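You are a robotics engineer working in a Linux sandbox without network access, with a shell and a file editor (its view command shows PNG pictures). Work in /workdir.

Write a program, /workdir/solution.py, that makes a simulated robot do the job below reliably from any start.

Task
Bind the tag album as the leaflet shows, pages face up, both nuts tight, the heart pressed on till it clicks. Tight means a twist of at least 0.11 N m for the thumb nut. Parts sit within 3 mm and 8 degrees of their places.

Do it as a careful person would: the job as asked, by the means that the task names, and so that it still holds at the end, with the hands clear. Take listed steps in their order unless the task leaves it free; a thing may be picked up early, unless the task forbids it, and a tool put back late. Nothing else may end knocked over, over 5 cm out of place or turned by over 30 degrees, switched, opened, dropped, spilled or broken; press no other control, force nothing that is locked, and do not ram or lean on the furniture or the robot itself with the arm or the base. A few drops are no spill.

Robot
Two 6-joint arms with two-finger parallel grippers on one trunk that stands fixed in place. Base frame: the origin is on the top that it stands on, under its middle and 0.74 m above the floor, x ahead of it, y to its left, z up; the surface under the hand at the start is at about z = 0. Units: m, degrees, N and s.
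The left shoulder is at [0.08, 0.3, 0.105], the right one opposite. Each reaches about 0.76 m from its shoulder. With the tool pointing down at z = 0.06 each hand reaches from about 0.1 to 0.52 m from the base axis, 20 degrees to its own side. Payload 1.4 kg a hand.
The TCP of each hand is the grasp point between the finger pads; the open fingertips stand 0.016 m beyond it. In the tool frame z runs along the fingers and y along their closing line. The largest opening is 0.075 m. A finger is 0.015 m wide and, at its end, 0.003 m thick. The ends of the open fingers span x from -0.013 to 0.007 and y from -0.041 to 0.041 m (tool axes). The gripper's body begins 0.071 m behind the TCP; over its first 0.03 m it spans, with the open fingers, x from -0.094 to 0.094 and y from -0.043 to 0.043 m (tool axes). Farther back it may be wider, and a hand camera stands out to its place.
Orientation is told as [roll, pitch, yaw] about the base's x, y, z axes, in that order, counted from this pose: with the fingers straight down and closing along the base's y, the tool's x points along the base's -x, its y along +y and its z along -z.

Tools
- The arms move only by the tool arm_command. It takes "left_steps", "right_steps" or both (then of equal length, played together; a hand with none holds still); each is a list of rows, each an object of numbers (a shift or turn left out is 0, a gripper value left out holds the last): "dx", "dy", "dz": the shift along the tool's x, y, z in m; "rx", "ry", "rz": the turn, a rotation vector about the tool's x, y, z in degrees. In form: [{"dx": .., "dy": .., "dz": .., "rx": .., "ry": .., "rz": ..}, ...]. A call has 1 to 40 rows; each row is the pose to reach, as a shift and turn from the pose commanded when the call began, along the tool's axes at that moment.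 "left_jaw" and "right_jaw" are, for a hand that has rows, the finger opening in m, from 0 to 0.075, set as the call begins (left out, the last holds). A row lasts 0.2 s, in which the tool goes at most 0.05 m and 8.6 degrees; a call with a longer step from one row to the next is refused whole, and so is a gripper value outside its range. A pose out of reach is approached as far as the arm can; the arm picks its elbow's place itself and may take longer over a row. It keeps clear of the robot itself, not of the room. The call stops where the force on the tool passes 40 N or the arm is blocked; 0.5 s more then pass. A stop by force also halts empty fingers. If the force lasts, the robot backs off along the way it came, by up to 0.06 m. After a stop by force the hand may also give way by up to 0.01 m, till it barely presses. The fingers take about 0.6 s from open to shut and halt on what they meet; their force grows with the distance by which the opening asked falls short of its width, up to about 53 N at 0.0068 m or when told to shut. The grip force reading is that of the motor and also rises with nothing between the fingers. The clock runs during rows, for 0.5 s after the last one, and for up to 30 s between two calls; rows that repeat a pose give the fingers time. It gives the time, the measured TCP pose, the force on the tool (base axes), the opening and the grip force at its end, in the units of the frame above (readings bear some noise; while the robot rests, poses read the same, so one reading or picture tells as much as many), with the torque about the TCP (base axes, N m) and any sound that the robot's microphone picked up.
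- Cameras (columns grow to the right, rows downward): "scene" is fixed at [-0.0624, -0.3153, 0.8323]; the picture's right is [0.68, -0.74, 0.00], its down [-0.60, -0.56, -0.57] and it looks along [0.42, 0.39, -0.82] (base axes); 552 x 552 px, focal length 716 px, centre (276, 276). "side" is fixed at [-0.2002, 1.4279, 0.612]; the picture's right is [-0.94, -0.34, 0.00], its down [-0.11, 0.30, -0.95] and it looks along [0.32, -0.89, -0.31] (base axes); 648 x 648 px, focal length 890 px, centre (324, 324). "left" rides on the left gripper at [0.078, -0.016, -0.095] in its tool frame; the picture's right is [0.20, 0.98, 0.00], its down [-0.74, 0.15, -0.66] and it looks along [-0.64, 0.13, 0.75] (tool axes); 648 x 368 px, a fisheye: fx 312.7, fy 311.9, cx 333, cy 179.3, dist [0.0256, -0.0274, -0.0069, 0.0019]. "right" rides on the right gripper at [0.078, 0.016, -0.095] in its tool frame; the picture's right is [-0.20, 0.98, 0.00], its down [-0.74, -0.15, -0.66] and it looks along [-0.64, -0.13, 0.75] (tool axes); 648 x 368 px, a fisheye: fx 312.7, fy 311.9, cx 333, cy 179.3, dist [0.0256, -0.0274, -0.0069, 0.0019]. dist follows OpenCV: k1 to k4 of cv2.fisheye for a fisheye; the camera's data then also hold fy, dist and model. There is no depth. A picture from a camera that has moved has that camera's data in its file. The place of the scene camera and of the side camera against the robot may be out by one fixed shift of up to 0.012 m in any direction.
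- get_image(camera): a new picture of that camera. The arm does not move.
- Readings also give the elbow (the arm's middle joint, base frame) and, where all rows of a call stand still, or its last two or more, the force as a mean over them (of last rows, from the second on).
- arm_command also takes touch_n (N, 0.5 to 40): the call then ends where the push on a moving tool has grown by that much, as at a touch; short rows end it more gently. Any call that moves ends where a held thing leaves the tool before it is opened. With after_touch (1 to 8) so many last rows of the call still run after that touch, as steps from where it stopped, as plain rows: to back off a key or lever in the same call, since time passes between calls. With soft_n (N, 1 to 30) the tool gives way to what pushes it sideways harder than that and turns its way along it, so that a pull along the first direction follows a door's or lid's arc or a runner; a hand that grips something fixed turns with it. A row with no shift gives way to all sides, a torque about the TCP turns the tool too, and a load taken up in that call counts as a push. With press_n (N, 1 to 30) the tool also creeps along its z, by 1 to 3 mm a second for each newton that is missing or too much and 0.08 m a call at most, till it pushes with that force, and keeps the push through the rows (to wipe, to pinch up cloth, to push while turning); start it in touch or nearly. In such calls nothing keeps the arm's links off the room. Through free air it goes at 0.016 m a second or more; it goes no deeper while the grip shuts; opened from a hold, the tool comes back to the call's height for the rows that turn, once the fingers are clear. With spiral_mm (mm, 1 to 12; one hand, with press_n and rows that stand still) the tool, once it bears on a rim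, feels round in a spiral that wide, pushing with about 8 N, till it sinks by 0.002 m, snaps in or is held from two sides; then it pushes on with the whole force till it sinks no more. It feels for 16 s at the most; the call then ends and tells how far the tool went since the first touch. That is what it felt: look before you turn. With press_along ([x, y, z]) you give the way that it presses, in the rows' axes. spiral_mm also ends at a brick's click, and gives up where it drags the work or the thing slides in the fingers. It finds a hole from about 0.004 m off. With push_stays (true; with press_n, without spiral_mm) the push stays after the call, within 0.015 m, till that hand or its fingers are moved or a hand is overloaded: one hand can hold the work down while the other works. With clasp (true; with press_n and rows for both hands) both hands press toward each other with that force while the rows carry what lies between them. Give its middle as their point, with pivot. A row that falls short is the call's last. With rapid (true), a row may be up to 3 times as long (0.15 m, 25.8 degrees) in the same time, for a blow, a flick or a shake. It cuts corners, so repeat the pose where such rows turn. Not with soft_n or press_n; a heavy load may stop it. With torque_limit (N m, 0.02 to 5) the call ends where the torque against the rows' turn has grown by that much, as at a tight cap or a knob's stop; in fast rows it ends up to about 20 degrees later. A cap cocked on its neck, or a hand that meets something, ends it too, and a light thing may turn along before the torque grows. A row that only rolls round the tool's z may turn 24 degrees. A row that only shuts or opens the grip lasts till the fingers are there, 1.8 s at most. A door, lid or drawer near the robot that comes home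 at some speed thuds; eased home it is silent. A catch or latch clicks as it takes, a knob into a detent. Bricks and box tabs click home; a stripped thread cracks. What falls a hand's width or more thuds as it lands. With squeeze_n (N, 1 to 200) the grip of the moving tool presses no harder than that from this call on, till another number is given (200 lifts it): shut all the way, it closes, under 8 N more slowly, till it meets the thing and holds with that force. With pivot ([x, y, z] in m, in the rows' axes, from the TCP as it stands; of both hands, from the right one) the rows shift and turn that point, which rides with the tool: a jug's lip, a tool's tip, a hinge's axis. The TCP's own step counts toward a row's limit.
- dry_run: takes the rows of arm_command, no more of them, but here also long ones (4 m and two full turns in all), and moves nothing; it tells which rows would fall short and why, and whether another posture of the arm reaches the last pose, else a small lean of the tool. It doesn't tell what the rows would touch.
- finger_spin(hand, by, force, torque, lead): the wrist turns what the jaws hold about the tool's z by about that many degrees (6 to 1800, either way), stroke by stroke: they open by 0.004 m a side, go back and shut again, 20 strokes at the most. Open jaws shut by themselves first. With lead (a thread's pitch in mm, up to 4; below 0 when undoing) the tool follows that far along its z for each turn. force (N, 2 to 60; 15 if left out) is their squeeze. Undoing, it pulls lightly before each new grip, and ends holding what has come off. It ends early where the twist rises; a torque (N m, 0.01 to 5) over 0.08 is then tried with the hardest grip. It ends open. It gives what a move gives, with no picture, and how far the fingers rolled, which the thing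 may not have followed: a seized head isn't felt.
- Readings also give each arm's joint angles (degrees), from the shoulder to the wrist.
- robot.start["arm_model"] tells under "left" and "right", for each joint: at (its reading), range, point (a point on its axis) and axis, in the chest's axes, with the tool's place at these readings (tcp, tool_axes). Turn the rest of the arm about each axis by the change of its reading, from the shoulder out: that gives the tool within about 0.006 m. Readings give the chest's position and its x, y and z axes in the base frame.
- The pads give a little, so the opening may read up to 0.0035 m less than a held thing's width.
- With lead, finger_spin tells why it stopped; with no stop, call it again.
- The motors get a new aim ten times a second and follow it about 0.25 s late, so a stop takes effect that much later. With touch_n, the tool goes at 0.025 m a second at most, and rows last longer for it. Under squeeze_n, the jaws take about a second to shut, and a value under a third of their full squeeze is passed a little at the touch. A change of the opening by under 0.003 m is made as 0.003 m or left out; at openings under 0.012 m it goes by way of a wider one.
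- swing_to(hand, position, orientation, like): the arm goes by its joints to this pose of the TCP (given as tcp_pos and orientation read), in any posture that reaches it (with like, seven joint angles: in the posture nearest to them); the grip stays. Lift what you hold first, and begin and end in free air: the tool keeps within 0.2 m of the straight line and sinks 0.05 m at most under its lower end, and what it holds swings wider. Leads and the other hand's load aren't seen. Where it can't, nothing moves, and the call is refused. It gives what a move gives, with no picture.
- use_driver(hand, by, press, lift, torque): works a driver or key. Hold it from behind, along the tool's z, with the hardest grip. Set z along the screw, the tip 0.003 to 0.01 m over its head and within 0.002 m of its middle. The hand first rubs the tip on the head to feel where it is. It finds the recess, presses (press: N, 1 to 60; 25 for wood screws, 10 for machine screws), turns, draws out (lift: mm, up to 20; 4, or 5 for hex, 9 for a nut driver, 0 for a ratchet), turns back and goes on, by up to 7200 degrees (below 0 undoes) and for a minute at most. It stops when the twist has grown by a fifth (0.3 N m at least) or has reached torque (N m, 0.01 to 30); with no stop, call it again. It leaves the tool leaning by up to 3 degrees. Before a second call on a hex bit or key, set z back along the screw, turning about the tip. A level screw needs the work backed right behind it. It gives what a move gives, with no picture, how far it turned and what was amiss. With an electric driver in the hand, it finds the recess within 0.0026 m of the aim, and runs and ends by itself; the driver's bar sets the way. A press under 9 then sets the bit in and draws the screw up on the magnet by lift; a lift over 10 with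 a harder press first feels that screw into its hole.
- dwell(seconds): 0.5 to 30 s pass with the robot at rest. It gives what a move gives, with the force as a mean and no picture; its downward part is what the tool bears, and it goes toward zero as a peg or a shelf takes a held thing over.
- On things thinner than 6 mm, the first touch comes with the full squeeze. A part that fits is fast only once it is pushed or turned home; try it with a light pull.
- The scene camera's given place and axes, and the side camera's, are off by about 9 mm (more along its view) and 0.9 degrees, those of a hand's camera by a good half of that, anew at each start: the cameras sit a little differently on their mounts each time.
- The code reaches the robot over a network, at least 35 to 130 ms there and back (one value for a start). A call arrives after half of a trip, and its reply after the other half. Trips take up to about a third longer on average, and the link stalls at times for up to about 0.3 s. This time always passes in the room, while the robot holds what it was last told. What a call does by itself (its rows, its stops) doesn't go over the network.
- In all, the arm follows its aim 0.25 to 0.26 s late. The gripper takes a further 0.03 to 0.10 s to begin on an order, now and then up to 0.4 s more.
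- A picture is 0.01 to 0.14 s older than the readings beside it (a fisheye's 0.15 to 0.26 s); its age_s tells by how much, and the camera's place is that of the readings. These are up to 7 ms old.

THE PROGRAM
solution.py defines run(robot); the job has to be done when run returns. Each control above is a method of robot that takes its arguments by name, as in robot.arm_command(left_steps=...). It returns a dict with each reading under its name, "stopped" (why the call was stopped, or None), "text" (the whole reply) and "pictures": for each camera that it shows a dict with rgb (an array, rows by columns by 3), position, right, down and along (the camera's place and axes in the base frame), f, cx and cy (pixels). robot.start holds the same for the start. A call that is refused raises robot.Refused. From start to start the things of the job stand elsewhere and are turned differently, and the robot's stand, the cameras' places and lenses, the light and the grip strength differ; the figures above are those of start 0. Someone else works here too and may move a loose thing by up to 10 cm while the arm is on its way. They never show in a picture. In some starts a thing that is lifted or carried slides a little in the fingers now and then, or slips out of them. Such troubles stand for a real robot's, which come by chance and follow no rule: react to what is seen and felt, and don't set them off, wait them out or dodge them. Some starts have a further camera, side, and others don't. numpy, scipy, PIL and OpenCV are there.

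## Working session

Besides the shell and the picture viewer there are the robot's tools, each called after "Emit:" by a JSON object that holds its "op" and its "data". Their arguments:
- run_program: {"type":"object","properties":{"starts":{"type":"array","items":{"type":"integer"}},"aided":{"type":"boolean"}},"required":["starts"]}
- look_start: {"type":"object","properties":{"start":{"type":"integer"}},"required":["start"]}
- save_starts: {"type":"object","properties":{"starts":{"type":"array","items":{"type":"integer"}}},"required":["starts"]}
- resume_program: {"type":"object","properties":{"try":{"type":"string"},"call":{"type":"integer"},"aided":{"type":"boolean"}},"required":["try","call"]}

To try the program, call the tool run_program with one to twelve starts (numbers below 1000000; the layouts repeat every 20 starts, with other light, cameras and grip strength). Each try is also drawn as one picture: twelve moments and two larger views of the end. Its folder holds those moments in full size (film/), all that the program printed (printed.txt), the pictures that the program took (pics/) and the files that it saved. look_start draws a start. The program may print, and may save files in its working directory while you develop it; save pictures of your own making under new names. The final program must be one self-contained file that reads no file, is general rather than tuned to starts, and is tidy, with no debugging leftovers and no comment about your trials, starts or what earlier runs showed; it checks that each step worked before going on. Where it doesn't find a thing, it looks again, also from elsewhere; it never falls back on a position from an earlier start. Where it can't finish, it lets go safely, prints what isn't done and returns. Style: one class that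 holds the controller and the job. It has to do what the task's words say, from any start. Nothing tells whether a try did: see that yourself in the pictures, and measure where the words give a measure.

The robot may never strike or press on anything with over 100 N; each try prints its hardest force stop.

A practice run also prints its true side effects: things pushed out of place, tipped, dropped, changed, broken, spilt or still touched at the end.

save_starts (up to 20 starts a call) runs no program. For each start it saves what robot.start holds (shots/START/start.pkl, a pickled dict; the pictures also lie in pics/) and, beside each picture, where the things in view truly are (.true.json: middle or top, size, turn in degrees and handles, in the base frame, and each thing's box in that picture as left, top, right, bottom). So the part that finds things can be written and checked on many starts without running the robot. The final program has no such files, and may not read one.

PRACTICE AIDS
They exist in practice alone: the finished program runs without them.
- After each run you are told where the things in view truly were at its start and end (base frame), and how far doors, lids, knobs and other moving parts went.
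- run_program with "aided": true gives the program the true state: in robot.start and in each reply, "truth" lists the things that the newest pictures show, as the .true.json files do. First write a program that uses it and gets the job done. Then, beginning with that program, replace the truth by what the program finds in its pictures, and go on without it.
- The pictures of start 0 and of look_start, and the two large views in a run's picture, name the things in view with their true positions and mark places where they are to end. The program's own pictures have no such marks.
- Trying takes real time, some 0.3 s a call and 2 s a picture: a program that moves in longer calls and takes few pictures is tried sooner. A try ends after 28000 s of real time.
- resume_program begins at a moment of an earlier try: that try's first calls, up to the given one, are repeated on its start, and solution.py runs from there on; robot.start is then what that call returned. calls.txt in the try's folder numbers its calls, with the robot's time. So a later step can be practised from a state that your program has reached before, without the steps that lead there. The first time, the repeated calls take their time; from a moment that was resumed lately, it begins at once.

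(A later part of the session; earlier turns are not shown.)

View /workdir/v/s0.png

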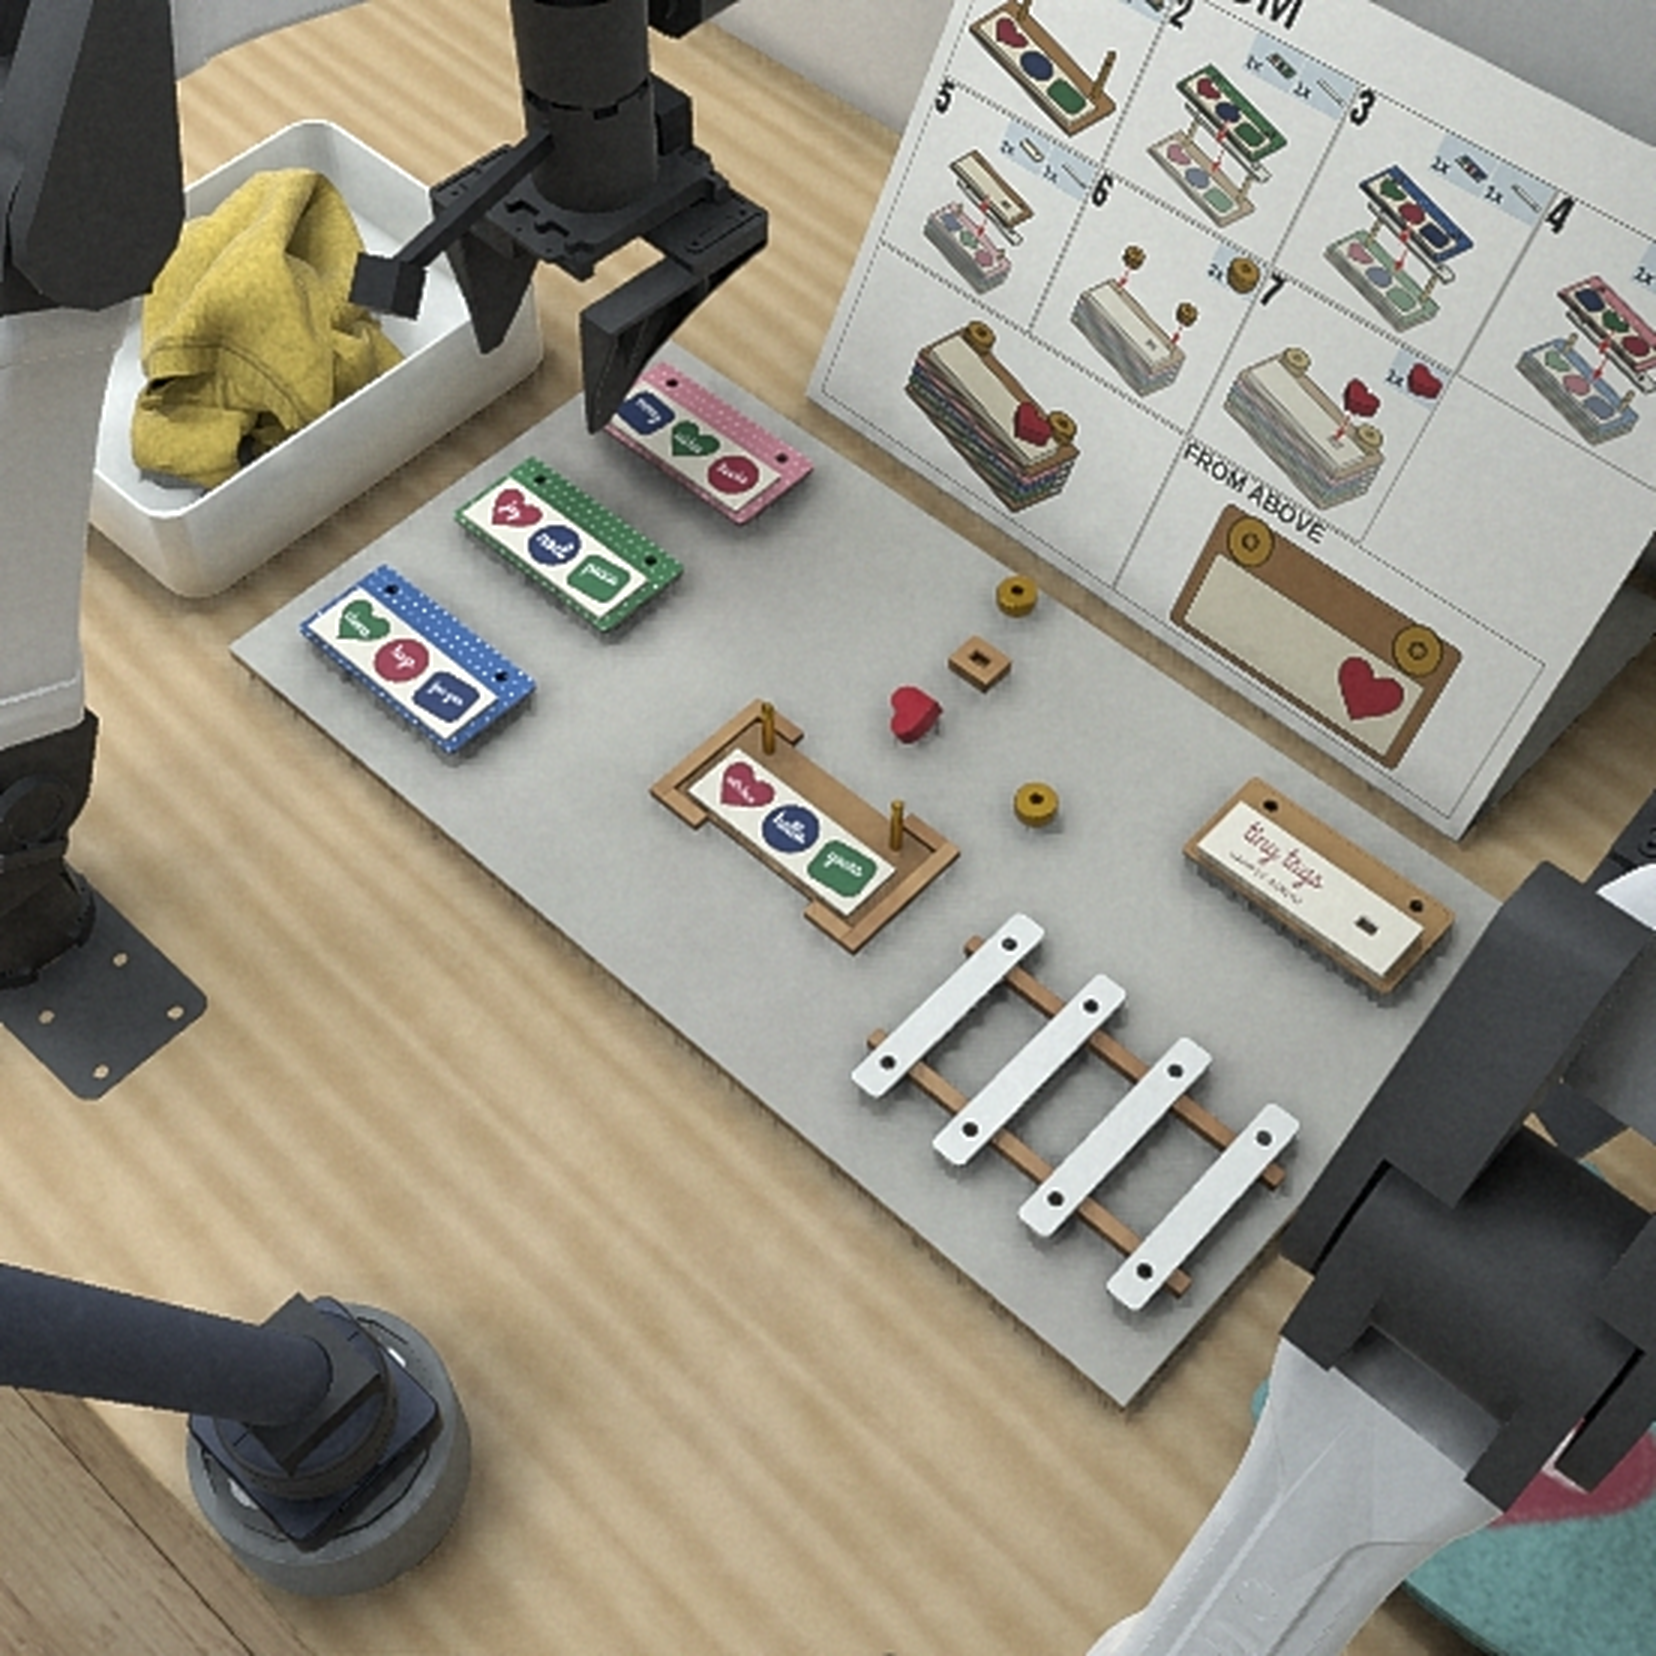

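View /workdir/v/m0.png

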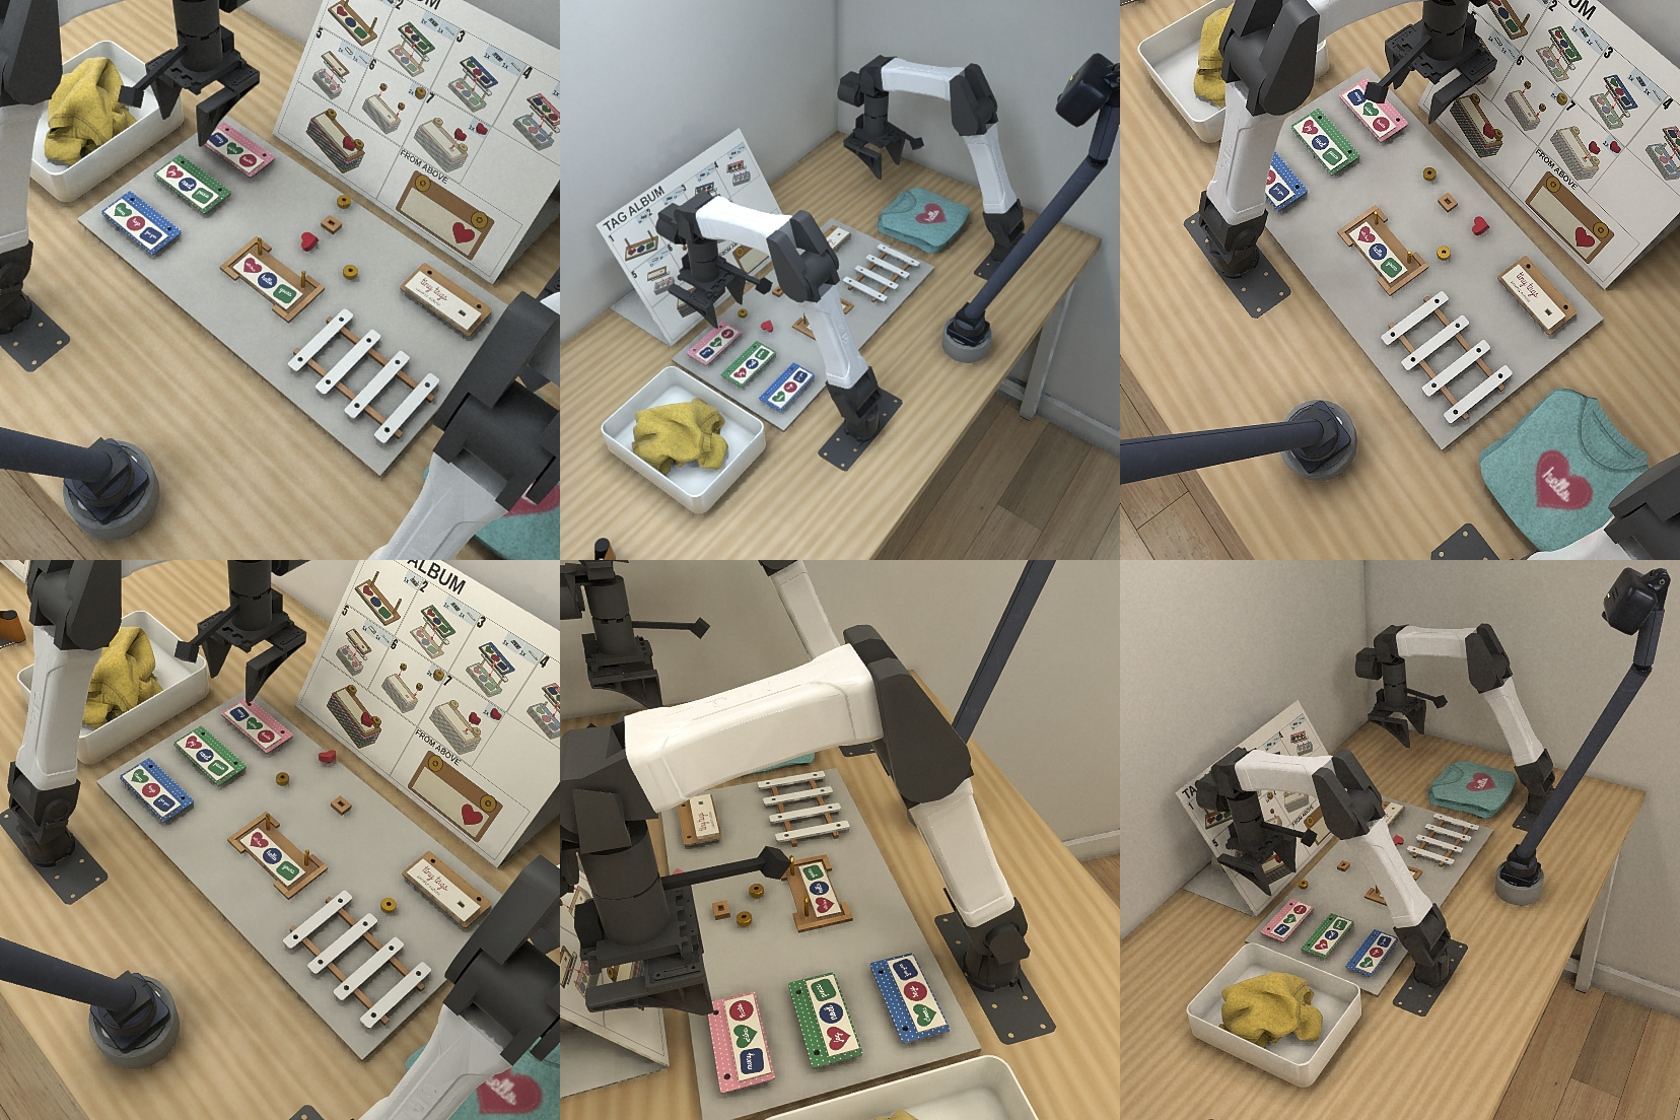

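View /workdir/v/m1.png

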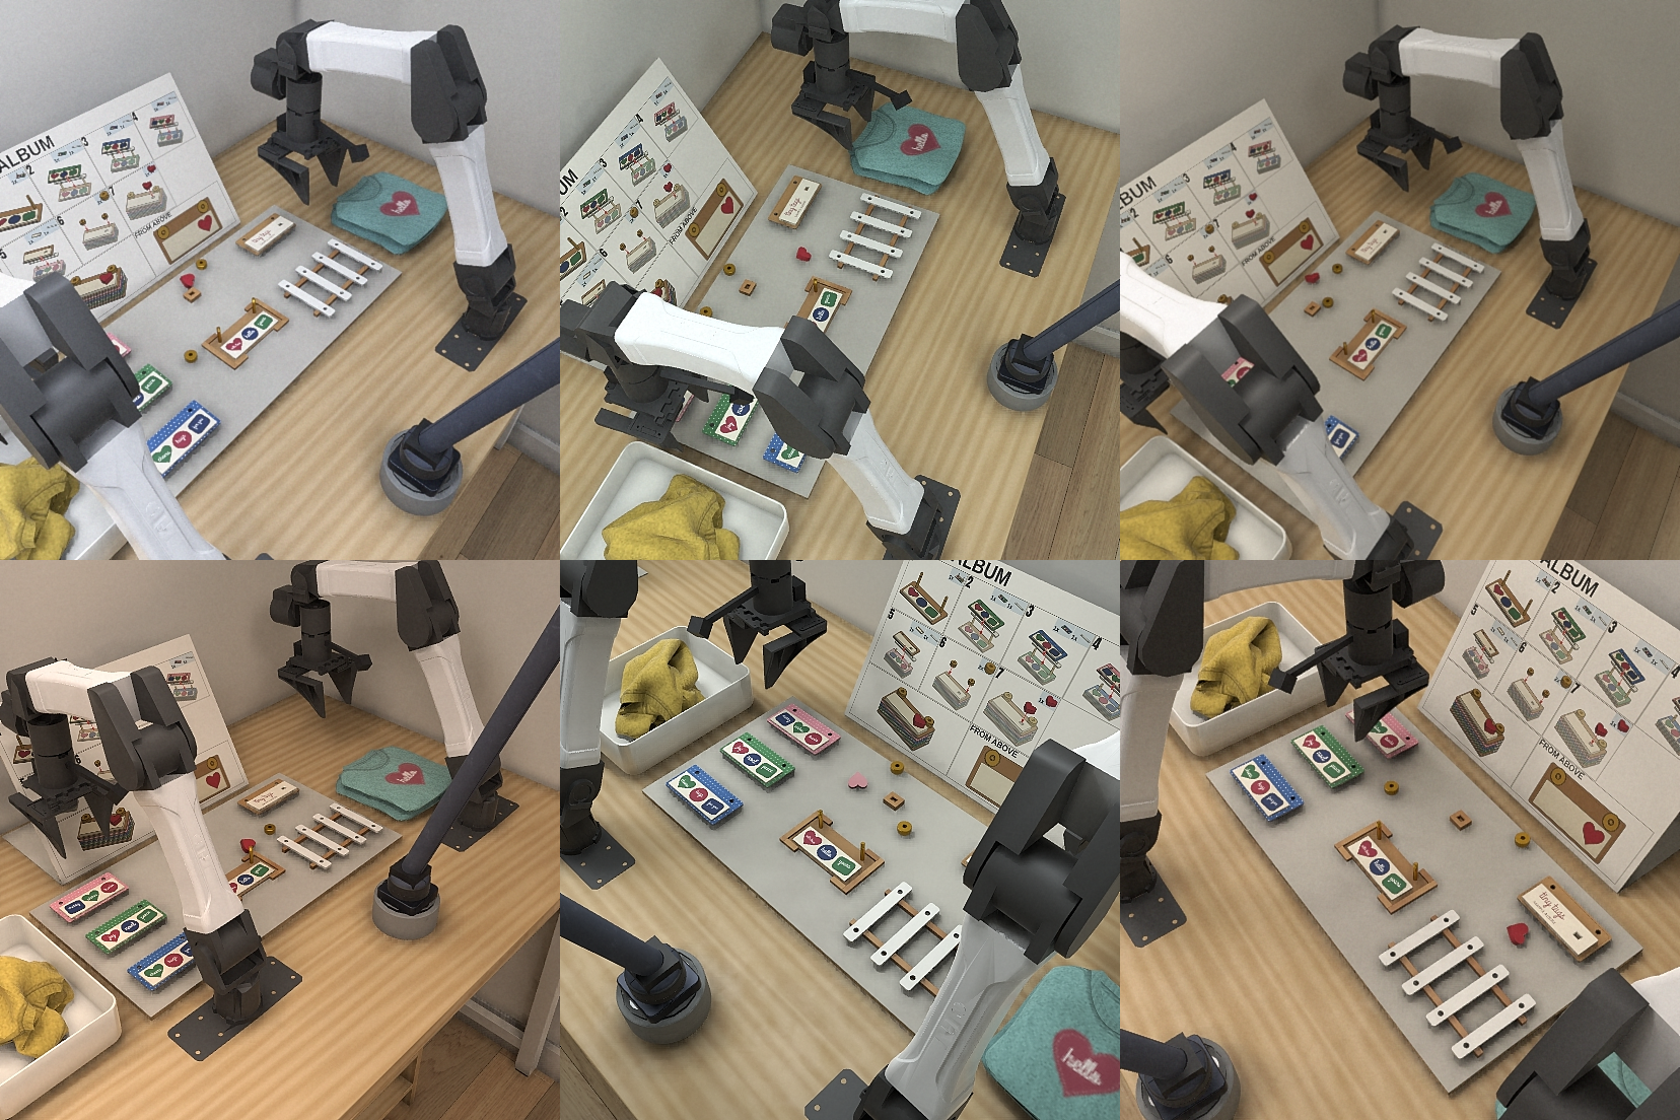

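View /workdir/v/m2.png

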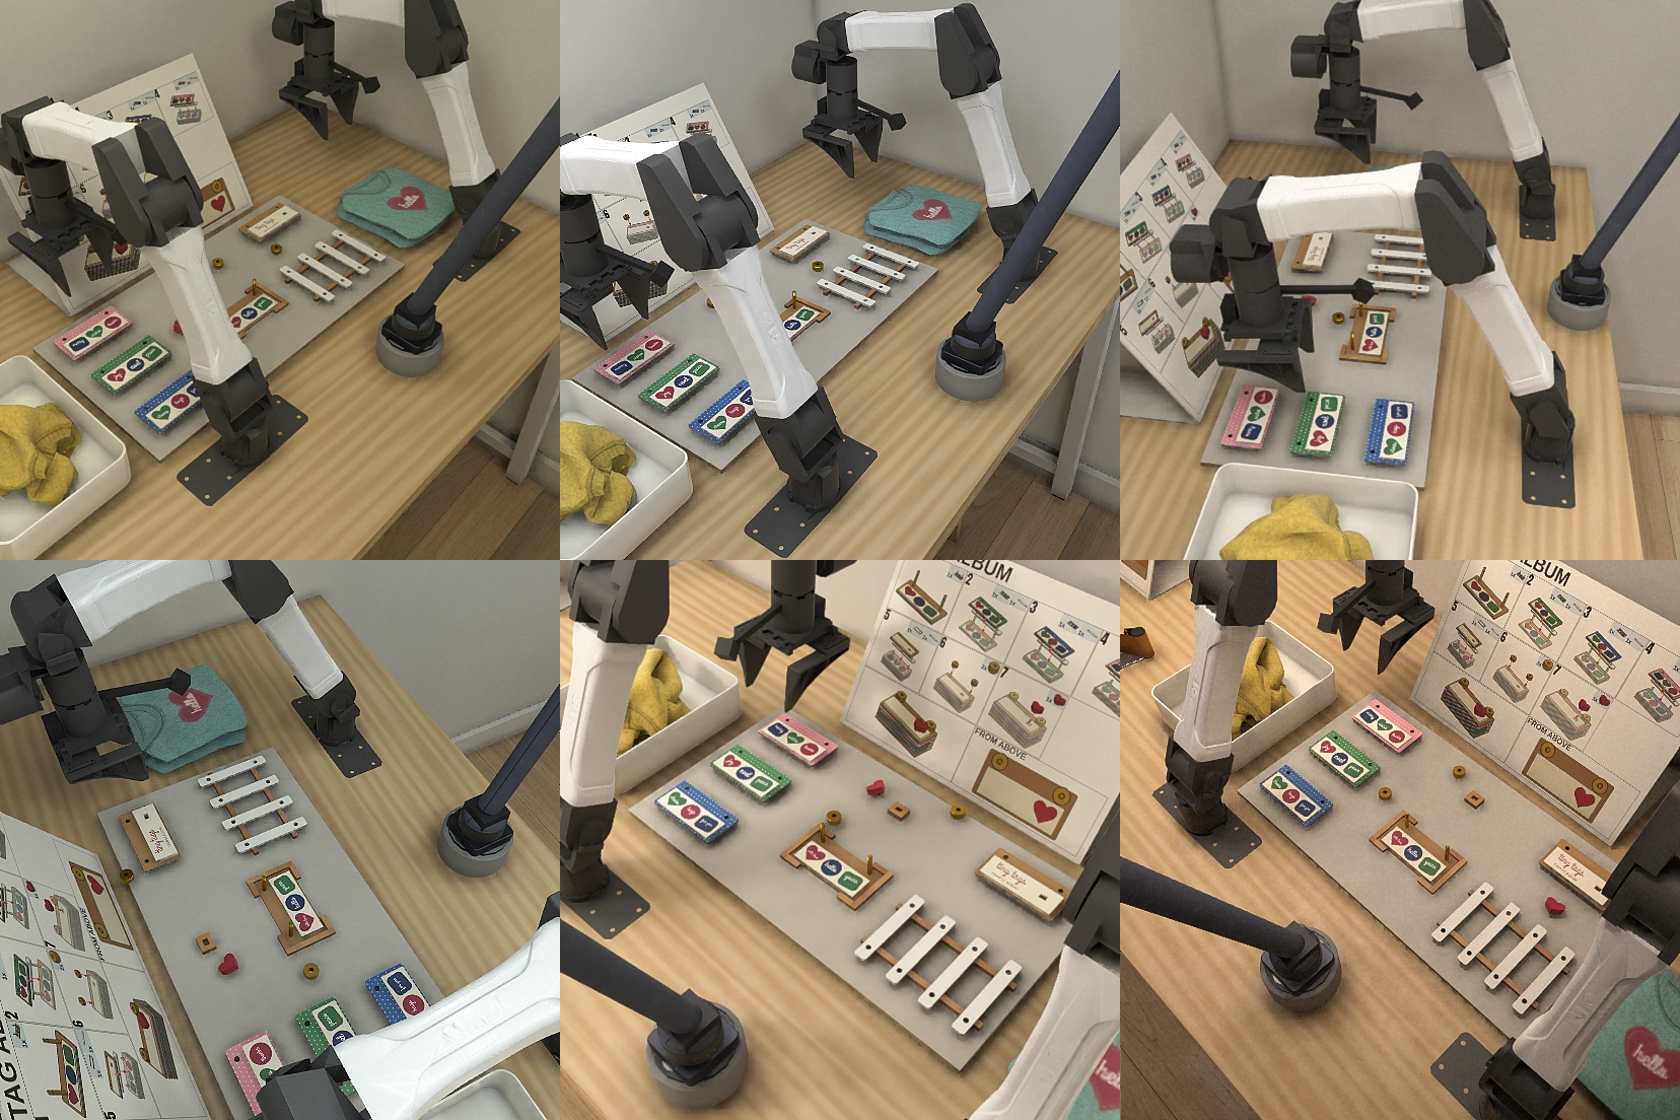

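```bash
cd /workdir; python3 -c "
import json,pickle,glob
for i in range(20):
    th={}
    for f in glob.glob(f'shots/{i}/pics/*.true.json'):
        for t in json.load(open(f))['things']:
            th[(t['name'],tuple(t['centre']))]=t
    d=pickle.load(open(f'shots/{i}/start.pkl','rb'))
    print('---',i,list(d['pictures']), d['left_tcp_pos'], d['right_tcp_pos'], d['chest position'], d['pictures']['scene']['position'], d['pictures']['scene']['f'])
    for k in sorted(th):
        t=th[k]
        if 'shirt' in t['name']: continue
        if i>3 and t['name'] in('spine strip',): continue
        print('   ',t['name'],t['centre'],t.get('yaw'),t.get('tilt'), t.get('foot_top_z'))
"
```

```text
--- 0 ['scene', 'right', 'left', 'side'] [0.3968, 0.2967, 0.1102] [0.3978, -0.2965, 0.1186] [0.0, -0.0001, 0.1051] [-0.0624 -0.3153  0.8323] 715.7
    album front cover [0.467, -0.125, 0.023] -90.0 0 [0.019, 0.028]
    album kit board [0.372, 0.07, 0.01] -90.0 0 [0.0, 0.02]
    album page [0.277, 0.27, 0.022] -90.0 0 [0.019, 0.025]
    album page [0.377, 0.27, 0.022] -90.0 0 [0.019, 0.025]
    album page [0.472, 0.27, 0.022] -90.0 0 [0.019, 0.025]
    heart brad [0.417, 0.07, 0.018] 41.0 26 [0.006, 0.029]
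    spine strip [0.307, -0.183, 0.021] 0.0 0 [0.019, 0.023]
    spine strip [0.307, -0.137, 0.021] 0.0 0 [0.019, 0.023]
    spine strip [0.307, -0.091, 0.021] 0.0 0 [0.019, 0.023]
    spine strip [0.307, -0.045, 0.021] 0.0 0 [0.019, 0.023]
    thumb nut [0.415, -0.004, 0.017] -146.0 0 [0.011, 0.023]
    thumb nut [0.505, 0.083, 0.017] 89.0 0 [0.011, 0.023]
--- 1 ['scene', 'right', 'left', 'side'] [0.396, 0.2965, 0.1152] [0.3971, -0.2965, 0.1189] [-0.0001, 0.0, 0.105] [-0.4131  1.0067  1.2437] 758.3
    album back cover [0.287, 0.12, 0.029] -90.0 0 [0.011, 0.048]
    album front cover [0.417, -0.075, 0.023] -90.0 0 [0.019, 0.028]
    album kit board [0.322, 0.12, 0.01] -90.0 0 [0.0, 0.02]
    album leaflet [0.595, 0.162, 0.133] -90.0 0 [0.0, 0.265]
    album page [0.227, 0.32, 0.022] -90.0 0 [0.019, 0.025]
    album page [0.327, 0.32, 0.022] -90.0 0 [0.019, 0.025]
    album page [0.422, 0.32, 0.022] -90.0 0 [0.019, 0.025]
    heart brad [0.363, 0.215, 0.018] 8.0 26 [0.006, 0.029]
    spine strip [0.257, -0.133, 0.021] 0.0 0 [0.019, 0.023]
    spine strip [0.257, -0.087, 0.021] 0.0 0 [0.019, 0.023]
    spine strip [0.257, -0.041, 0.021] 0.0 0 [0.019, 0.023]
    spine strip [0.257, 0.005, 0.021] 0.0 0 [0.019, 0.023]
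    thumb nut [0.349, 0.005, 0.017] -72.0 0 [0.011, 0.023]
    thumb nut [0.432, 0.22, 0.017] -85.0 0 [0.011, 0.023]
--- 2 ['scene', 'right', 'left', 'side'] [0.3962, 0.297, 0.1104] [0.3968, -0.2964, 0.1186] [-0.0001, -0.0001, 0.105] [-0.0019 -0.1736  0.9765] 684.4
    album back cover [0.237, 0.17, 0.029] -90.0 0 [0.011, 0.048]
    album front cover [0.367, -0.025, 0.023] -90.0 0 [0.019, 0.028]
    album kit board [0.272, 0.17, 0.01] -90.0 0 [0.0, 0.02]
    album leaflet [0.545, 0.135, 0.133] -88.0 0 [0.0, 0.265]
    album page [0.177, 0.37, 0.022] -90.0 0 [0.019, 0.025]
    album page [0.277, 0.37, 0.022] -90.0 0 [0.019, 0.025]
    album page [0.372, 0.37, 0.022] -90.0 0 [0.019, 0.025]
    heart brad [0.376, 0.106, 0.018] 38.0 26 [0.006, 0.029]
    spine strip [0.207, -0.083, 0.021] 0.0 0 [0.019, 0.023]
    spine strip [0.207, -0.037, 0.021] 0.0 0 [0.019, 0.023]
    spine strip [0.207, 0.009, 0.021] 0.0 0 [0.019, 0.023]
    spine strip [0.207, 0.055, 0.021] 0.0 0 [0.019, 0.023]
    thumb nut [0.303, 0.108, 0.017] 170.0 0 [0.011, 0.023]
    thumb nut [0.37, 0.224, 0.017] 163.0 0 [0.011, 0.023]
--- 3 ['scene', 'right', 'left', 'side'] [0.3973, 0.2963, 0.1091] [0.3974, -0.2971, 0.1176] [-0.0, -0.0001, 0.1051] [-0.0712 -0.3301  0.8409] 691.2
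    album front cover [0.417, -0.125, 0.023] -90.0 0 [0.019, 0.028]
    album kit board [0.322, 0.07, 0.01] -90.0 0 [0.0, 0.02]
    album page [0.227, 0.27, 0.022] -90.0 0 [0.019, 0.025]
    album page [0.327, 0.27, 0.022] -90.0 0 [0.019, 0.025]
    album page [0.422, 0.27, 0.022] -90.0 0 [0.019, 0.025]
    heart brad [0.46, 0.146, 0.018] -24.0 26 [0.006, 0.029]
    spine strip [0.257, -0.183, 0.021] 0.0 0 [0.019, 0.023]
    spine strip [0.257, -0.137, 0.021] 0.0 0 [0.019, 0.023]
    spine strip [0.257, -0.091, 0.021] 0.0 0 [0.019, 0.023]
    spine strip [0.257, -0.045, 0.021] 0.0 0 [0.019, 0.023]
    thumb nut [0.341, -0.091, 0.017] 103.0 0 [0.011, 0.023]
    thumb nut [0.38, 0.162, 0.017] -80.0 0 [0.011, 0.023]
--- 4 ['scene', 'right', 'left', 'side'] [0.3964, 0.2967, 0.1169] [0.3976, -0.2966, 0.1245] [-0.0, 0.0, 0.1049] [0.3786 0.7171 0.6294] 624.7
    album back cover [0.237, 0.12, 0.029] -90.0 0 [0.011, 0.048]
    album front cover [0.367, -0.075, 0.023] -90.0 0 [0.019, 0.028]
    album kit board [0.272, 0.12, 0.01] -90.0 0 [0.0, 0.02]
    album leaflet [0.549, 0.112, 0.133] -89.0 0 [0.0, 0.265]
    album page [0.177, 0.32, 0.022] -90.0 0 [0.019, 0.025]
    album page [0.277, 0.32, 0.022] -90.0 0 [0.019, 0.025]
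    album page [0.372, 0.32, 0.022] -90.0 0 [0.019, 0.025]
    heart brad [0.409, 0.044, 0.018] 2.0 26 [0.006, 0.029]
    thumb nut [0.311, 0.101, 0.017] 81.0 0 [0.011, 0.023]
    thumb nut [0.336, 0.147, 0.017] 89.0 0 [0.011, 0.023]
--- 5 ['scene', 'right', 'left', 'side'] [0.3979, 0.2969, 0.1036] [0.3986, -0.2967, 0.1159] [-0.0, -0.0, 0.105] [-0.3506  1.1993  1.1076] 758.3
    album back cover [0.237, 0.12, 0.029] -90.0 0 [0.011, 0.048]
    album front cover [0.367, -0.075, 0.023] -90.0 0 [0.019, 0.028]
    album kit board [0.272, 0.12, 0.01] -90.0 0 [0.0, 0.02]
    album leaflet [0.542, 0.12, 0.133] -90.0 0 [0.0, 0.265]
    album page [0.177, 0.32, 0.022] -90.0 0 [0.019, 0.025]
    album page [0.277, 0.32, 0.022] -90.0 0 [0.019, 0.025]
    album page [0.372, 0.32, 0.022] -90.0 0 [0.019, 0.025]
    heart brad [0.299, -0.012, 0.018] 43.0 26 [0.006, 0.029]
    thumb nut [0.389, 0.024, 0.017] 120.0 0 [0.011, 0.023]
    thumb nut [0.405, 0.214, 0.017] 19.0 0 [0.011, 0.023]
--- 6 ['scene', 'right', 'left', 'side'] [0.3975, 0.2961, 0.1107] [0.3971, -0.2962, 0.119] [-0.0001, 0.0, 0.1051] [-0.1095  0.397   0.7618] 583.9
    album front cover [0.467, -0.225, 0.023] -90.0 0 [0.019, 0.028]
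    album kit board [0.372, -0.03, 0.01] -90.0 0 [0.0, 0.02]
    album page [0.277, 0.17, 0.022] -90.0 0 [0.019, 0.025]
    album page [0.377, 0.17, 0.022] -90.0 0 [0.019, 0.025]
    album page [0.472, 0.17, 0.022] -90.0 0 [0.019, 0.025]
    heart brad [0.493, -0.045, 0.018] 126.0 26 [0.006, 0.029]
    thumb nut [0.367, 0.062, 0.017] 151.0 0 [0.011, 0.023]
    thumb nut [0.502, -0.091, 0.017] 30.0 0 [0.011, 0.023]
--- 7 ['scene', 'right', 'left', 'side'] [0.3966, 0.2962, 0.1098] [0.3969, -0.2967, 0.1177] [0.0002, 0.0001, 0.105] [0.0415 0.6207 1.0972] 758.3
    album front cover [0.467, -0.175, 0.023] -90.0 0 [0.019, 0.028]
    album kit board [0.372, 0.02, 0.01] -90.0 0 [0.0, 0.02]
    album page [0.277, 0.22, 0.022] -90.0 0 [0.019, 0.025]
    album page [0.377, 0.22, 0.022] -90.0 0 [0.019, 0.025]
    album page [0.472, 0.22, 0.022] -90.0 0 [0.019, 0.025]
    heart brad [0.407, -0.073, 0.018] 151.0 26 [0.006, 0.029]
    thumb nut [0.5, 0.092, 0.017] -81.0 0 [0.011, 0.023]
    thumb nut [0.506, 0.001, 0.017] -163.0 0 [0.011, 0.023]
--- 8 ['scene', 'right', 'left', 'side'] [0.3975, 0.2969, 0.1101] [0.3976, -0.2972, 0.1181] [0.0, -0.0, 0.1047] [-0.0231  0.4095  0.7927] 532.6
    album front cover [0.417, -0.175, 0.023] -90.0 0 [0.019, 0.028]
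    album kit board [0.322, 0.02, 0.01] -90.0 0 [0.0, 0.02]
    album page [0.227, 0.22, 0.022] -90.0 0 [0.019, 0.025]
    album page [0.327, 0.22, 0.022] -90.0 0 [0.019, 0.025]
    album page [0.422, 0.22, 0.022] -90.0 0 [0.019, 0.025]
    heart brad [0.454, -0.033, 0.018] -125.0 26 [0.006, 0.029]
    thumb nut [0.397, -0.006, 0.017] -129.0 0 [0.011, 0.023]
    thumb nut [0.433, -0.08, 0.017] -164.0 0 [0.011, 0.023]
--- 9 ['scene', 'right', 'left', 'side'] [0.397, 0.297, 0.1087] [0.3989, -0.2969, 0.117] [-0.0001, -0.0, 0.1049] [-0.4716  0.7671  0.8299] 758.3
    album back cover [0.237, 0.12, 0.029] -90.0 0 [0.011, 0.048]
    album front cover [0.367, -0.075, 0.023] -90.0 0 [0.019, 0.028]
    album kit board [0.272, 0.12, 0.01] -90.0 0 [0.0, 0.02]
    album leaflet [0.539, 0.113, 0.133] -90.0 0 [0.0, 0.265]
    album page [0.177, 0.32, 0.022] -90.0 0 [0.019, 0.025]
    album page [0.277, 0.32, 0.022] -90.0 0 [0.019, 0.025]
    album page [0.372, 0.32, 0.022] -90.0 0 [0.019, 0.025]
    heart brad [0.292, 0.057, 0.018] 112.0 26 [0.006, 0.029]
    thumb nut [0.296, -0.005, 0.017] 125.0 0 [0.011, 0.023]
    thumb nut [0.403, 0.134, 0.017] -44.0 0 [0.011, 0.023]
--- 10 ['scene', 'right', 'left', 'side'] [0.3971, 0.2968, 0.1104] [0.3969, -0.2964, 0.119] [-0.0001, -0.0001, 0.1051] [-0.1012 -0.3948  0.7571] 689.8
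    album front cover [0.417, -0.175, 0.023] -90.0 0 [0.019, 0.028]
    album kit board [0.322, 0.02, 0.01] -90.0 0 [0.0, 0.02]
    album page [0.227, 0.22, 0.022] -90.0 0 [0.019, 0.025]
    album page [0.327, 0.22, 0.022] -90.0 0 [0.019, 0.025]
    album page [0.422, 0.22, 0.022] -90.0 0 [0.019, 0.025]
    heart brad [0.403, 0.083, 0.018] 135.0 26 [0.006, 0.029]
    thumb nut [0.383, -0.026, 0.017] 140.0 0 [0.011, 0.023]
    thumb nut [0.463, 0.06, 0.017] -21.0 0 [0.011, 0.023]
--- 11 ['scene', 'right', 'left', 'side'] [0.3963, 0.2967, 0.11] [0.3968, -0.2966, 0.1181] [0.0001, -0.0001, 0.1051] [ 0.0033 -0.3571  0.8489] 756.3
    album back cover [0.337, 0.12, 0.029] -90.0 0 [0.011, 0.048]
    album front cover [0.467, -0.075, 0.023] -90.0 0 [0.019, 0.028]
    album kit board [0.372, 0.12, 0.01] -90.0 0 [0.0, 0.02]
    album page [0.277, 0.32, 0.022] -90.0 0 [0.019, 0.025]
    album page [0.377, 0.32, 0.022] -90.0 0 [0.019, 0.025]
    album page [0.472, 0.32, 0.022] -90.0 0 [0.019, 0.025]
    heart brad [0.406, -0.055, 0.018] -150.0 26 [0.006, 0.029]
    thumb nut [0.418, 0.219, 0.017] -30.0 0 [0.011, 0.023]
    thumb nut [0.506, 0.045, 0.017] -68.0 0 [0.011, 0.023]
--- 12 ['scene', 'right', 'left', 'side'] [0.3974, 0.2964, 0.1089] [0.3982, -0.2968, 0.117] [0.0001, -0.0001, 0.105] [-0.4082  0.7511  0.9088] 758.3
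    album back cover [0.237, 0.12, 0.029] -90.0 0 [0.011, 0.048]
    album front cover [0.367, -0.075, 0.023] -90.0 0 [0.019, 0.028]
    album kit board [0.272, 0.12, 0.01] -90.0 0 [0.0, 0.02]
    album leaflet [0.536, 0.104, 0.133] -90.0 0 [0.0, 0.265]
    album page [0.177, 0.32, 0.022] -90.0 0 [0.019, 0.025]
    album page [0.277, 0.32, 0.022] -90.0 0 [0.019, 0.025]
    album page [0.372, 0.32, 0.022] -90.0 0 [0.019, 0.025]
    heart brad [0.284, 0.221, 0.018] -177.0 26 [0.006, 0.029]
    thumb nut [0.307, -0.028, 0.017] -145.0 0 [0.011, 0.023]
    thumb nut [0.354, 0.07, 0.017] -90.0 0 [0.011, 0.023]
--- 13 ['scene', 'right', 'left', 'side'] [0.397, 0.2964, 0.1102] [0.3966, -0.2969, 0.1183] [-0.0, 0.0001, 0.1051] [-0.3374  0.804   0.7945] 758.3
    album front cover [0.417, -0.125, 0.023] -90.0 0 [0.019, 0.028]
    album kit board [0.322, 0.07, 0.01] -90.0 0 [0.0, 0.02]
    album page [0.227, 0.27, 0.022] -90.0 0 [0.019, 0.025]
    album page [0.327, 0.27, 0.022] -90.0 0 [0.019, 0.025]
    album page [0.422, 0.27, 0.022] -90.0 0 [0.019, 0.025]
    heart brad [0.383, 0.087, 0.018] -80.0 26 [0.006, 0.029]
    thumb nut [0.345, -0.084, 0.017] -150.0 0 [0.011, 0.023]
    thumb nut [0.423, 0.1, 0.017] 111.0 0 [0.011, 0.023]
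--- 14 ['scene', 'right', 'left', 'side'] [0.3982, 0.2964, 0.1079] [0.3969, -0.297, 0.1188] [-0.0001, 0.0001, 0.105] [0.205  1.0183 0.8383] 758.3
    album back cover [0.337, 0.12, 0.029] -90.0 0 [0.011, 0.048]
    album front cover [0.467, -0.075, 0.023] -90.0 0 [0.019, 0.028]
    album kit board [0.372, 0.12, 0.01] -90.0 0 [0.0, 0.02]
    album page [0.277, 0.32, 0.022] -90.0 0 [0.019, 0.025]
    album page [0.377, 0.32, 0.022] -90.0 0 [0.019, 0.025]
    album page [0.472, 0.32, 0.022] -90.0 0 [0.019, 0.025]
    heart brad [0.449, 0.064, 0.018] 70.0 26 [0.006, 0.029]
    thumb nut [0.39, 0.096, 0.017] 5.0 0 [0.011, 0.023]
    thumb nut [0.511, 0.111, 0.017] 96.0 0 [0.011, 0.023]
--- 15 ['scene', 'right', 'left', 'side'] [0.3963, 0.2964, 0.1104] [0.3974, -0.2965, 0.1182] [0.0, -0.0, 0.1051] [0.5128 0.3871 0.8452] 676.1
    album front cover [0.417, -0.225, 0.023] -90.0 0 [0.019, 0.028]
    album kit board [0.322, -0.03, 0.01] -90.0 0 [0.0, 0.02]
    album page [0.227, 0.17, 0.022] -90.0 0 [0.019, 0.025]
    album page [0.327, 0.17, 0.022] -90.0 0 [0.019, 0.025]
    album page [0.422, 0.17, 0.022] -90.0 0 [0.019, 0.025]
    heart brad [0.396, 0.016, 0.018] -144.0 26 [0.006, 0.029]
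    thumb nut [0.308, 0.07, 0.017] 51.0 0 [0.011, 0.023]
    thumb nut [0.47, -0.176, 0.017] -83.0 0 [0.011, 0.023]
--- 16 ['scene', 'right', 'left', 'side'] [0.3983, 0.2972, 0.1101] [0.3973, -0.2967, 0.1178] [0.0001, 0.0002, 0.1049] [-0.1562 -0.3578  0.7735] 758.3
    album front cover [0.417, -0.125, 0.023] -90.0 0 [0.019, 0.028]
    album kit board [0.322, 0.07, 0.01] -90.0 0 [0.0, 0.02]
    album page [0.227, 0.27, 0.022] -90.0 0 [0.019, 0.025]
    album page [0.327, 0.27, 0.022] -90.0 0 [0.019, 0.025]
    album page [0.422, 0.27, 0.022] -90.0 0 [0.019, 0.025]
    heart brad [0.423, 0.116, 0.018] -5.0 26 [0.006, 0.029]
    thumb nut [0.343, 0.125, 0.017] 48.0 0 [0.011, 0.023]
    thumb nut [0.462, 0.009, 0.017] 92.0 0 [0.011, 0.023]
--- 17 ['scene', 'right', 'left', 'side'] [0.3991, 0.297, 0.108] [0.3976, -0.2971, 0.1175] [0.0, 0.0, 0.105] [-0.1295 -0.3259  0.8314] 645.5
    album front cover [0.367, -0.175, 0.023] -90.0 0 [0.019, 0.028]
    album leaflet [0.543, 0.033, 0.133] -91.0 0 [0.0, 0.265]
    album page [0.177, 0.22, 0.022] -90.0 0 [0.019, 0.025]
    album page [0.277, 0.22, 0.022] -90.0 0 [0.019, 0.025]
    album page [0.372, 0.22, 0.022] -90.0 0 [0.019, 0.025]
    heart brad [0.297, -0.179, 0.018] -84.0 26 [0.006, 0.029]
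    thumb nut [0.274, 0.124, 0.017] 45.0 0 [0.011, 0.023]
    thumb nut [0.384, 0.071, 0.017] -171.0 0 [0.011, 0.023]
--- 18 ['scene', 'right', 'left', 'side'] [0.3935, 0.2963, 0.1098] [0.3977, -0.2969, 0.1168] [0.0001, 0.0, 0.1051] [-0.012  -0.3615  0.8246] 642.5
    album front cover [0.417, -0.175, 0.023] -90.0 0 [0.019, 0.028]
    album kit board [0.322, 0.02, 0.01] -90.0 0 [0.0, 0.02]
    album page [0.227, 0.22, 0.022] -90.0 0 [0.019, 0.025]
    album page [0.327, 0.22, 0.022] -90.0 0 [0.019, 0.025]
    album page [0.422, 0.22, 0.022] -90.0 0 [0.019, 0.025]
    heart brad [0.331, 0.129, 0.018] -146.0 26 [0.006, 0.029]
    thumb nut [0.384, 0.045, 0.017] -135.0 0 [0.011, 0.023]
    thumb nut [0.45, -0.021, 0.017] 137.0 0 [0.011, 0.023]
--- 19 ['scene', 'right', 'left', 'side'] [0.3976, 0.297, 0.1129] [0.3952, -0.2965, 0.1216] [-0.0, 0.0001, 0.105] [-0.1819  0.5011  0.7743] 577.7
    album back cover [0.287, 0.17, 0.029] -90.0 0 [0.011, 0.048]
    album front cover [0.417, -0.025, 0.023] -90.0 0 [0.019, 0.028]
    album kit board [0.322, 0.17, 0.01] -90.0 0 [0.0, 0.02]
    album leaflet [0.593, 0.098, 0.133] -89.0 0 [0.0, 0.265]
    album page [0.227, 0.37, 0.022] -90.0 0 [0.019, 0.025]
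    album page [0.327, 0.37, 0.022] -90.0 0 [0.019, 0.025]
    album page [0.422, 0.37, 0.022] -90.0 0 [0.019, 0.025]
    heart brad [0.343, 0.113, 0.018] 123.0 26 [0.006, 0.029]
    thumb nut [0.318, 0.252, 0.017] -173.0 0 [0.011, 0.023]
    thumb nut [0.422, 0.07, 0.017] -108.0 0 [0.011, 0.023]
```

```bash
cd /workdir; cat > solution.py <<'EOF'
import numpy as np, time, pickle
from scipy.spatial.transform import Rotation as Rot
R0=np.diag([-1.,1,-1])
def rpy(R): return Rot.from_matrix(R@R0.T).as_euler('xyz',degrees=True)
def mat(o): return Rot.from_euler('xyz',o,degrees=True).as_matrix()@R0
def run(robot):
    def show(r,h):
        print('  t',r['t'],r[h+'_tcp_pos'],r[h+'_orientation'],r[h+'_force'],r[h+'_joint angles'],r['stopped'],list(r.get('pictures',{})))
    print(robot.start.keys())
    t=time.time()
    r=robot.arm_command(left_steps=[{'dz':-0.02}]); print(r['text']); show(r,'left'); print(time.time()-t)
    def look(h,p,o):
        t=time.time()
        try:
            r=robot.swing_to(hand=h,position=p,orientation=o)
        except robot.Refused as e:
            print('refused',p,o,e); return
        print(p,o); show(r,h)
        r=robot.dwell(seconds=0.5); show(r,h)
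        r=robot.get_image(camera=h); print(list(r.keys()), time.time()-t)
    print(robot.dry_run(left_steps=[{'dx':-0.2}])['text'])
    look('left',[0.38,0.12,0.10],[0,0,-30])
    look('left',[0.40,0.08,0.07],[0,10,-30])
    look('left',[0.337,0.07,0.07],[0,0,-90])
    look('left',[0.38,0.11,0.06],[0,0,0])
    look('left',[0.44,0.07,0.05],[0,0,0])
    look('left',[0.40,0.17,0.14],[0,-30,0])
    look('left',[0.43,0.07,0.18],[0,-25,0])
    look('left',[0.377,0.27,0.10],[0,0,-90])
    look('left',[0.377,0.27,0.05],[0,0,-90])
    look('left',[0.35,0.27,0.12],[0,0,0])
    look('right',[0.307,-0.137,0.10],[0,0,0])
    look('right',[0.307,-0.137,0.05],[0,0,0])
    look('right',[0.467,-0.125,0.07],[0,0,90])
    look('right',[0.467,-0.125,0.07],[15,0,90])
    look('right',[0.415,-0.02,0.05],[0,0,40])
    look('right',[0.42,-0.03,0.16],[0,-30,0])
EOF
```

```text
(no output)
```

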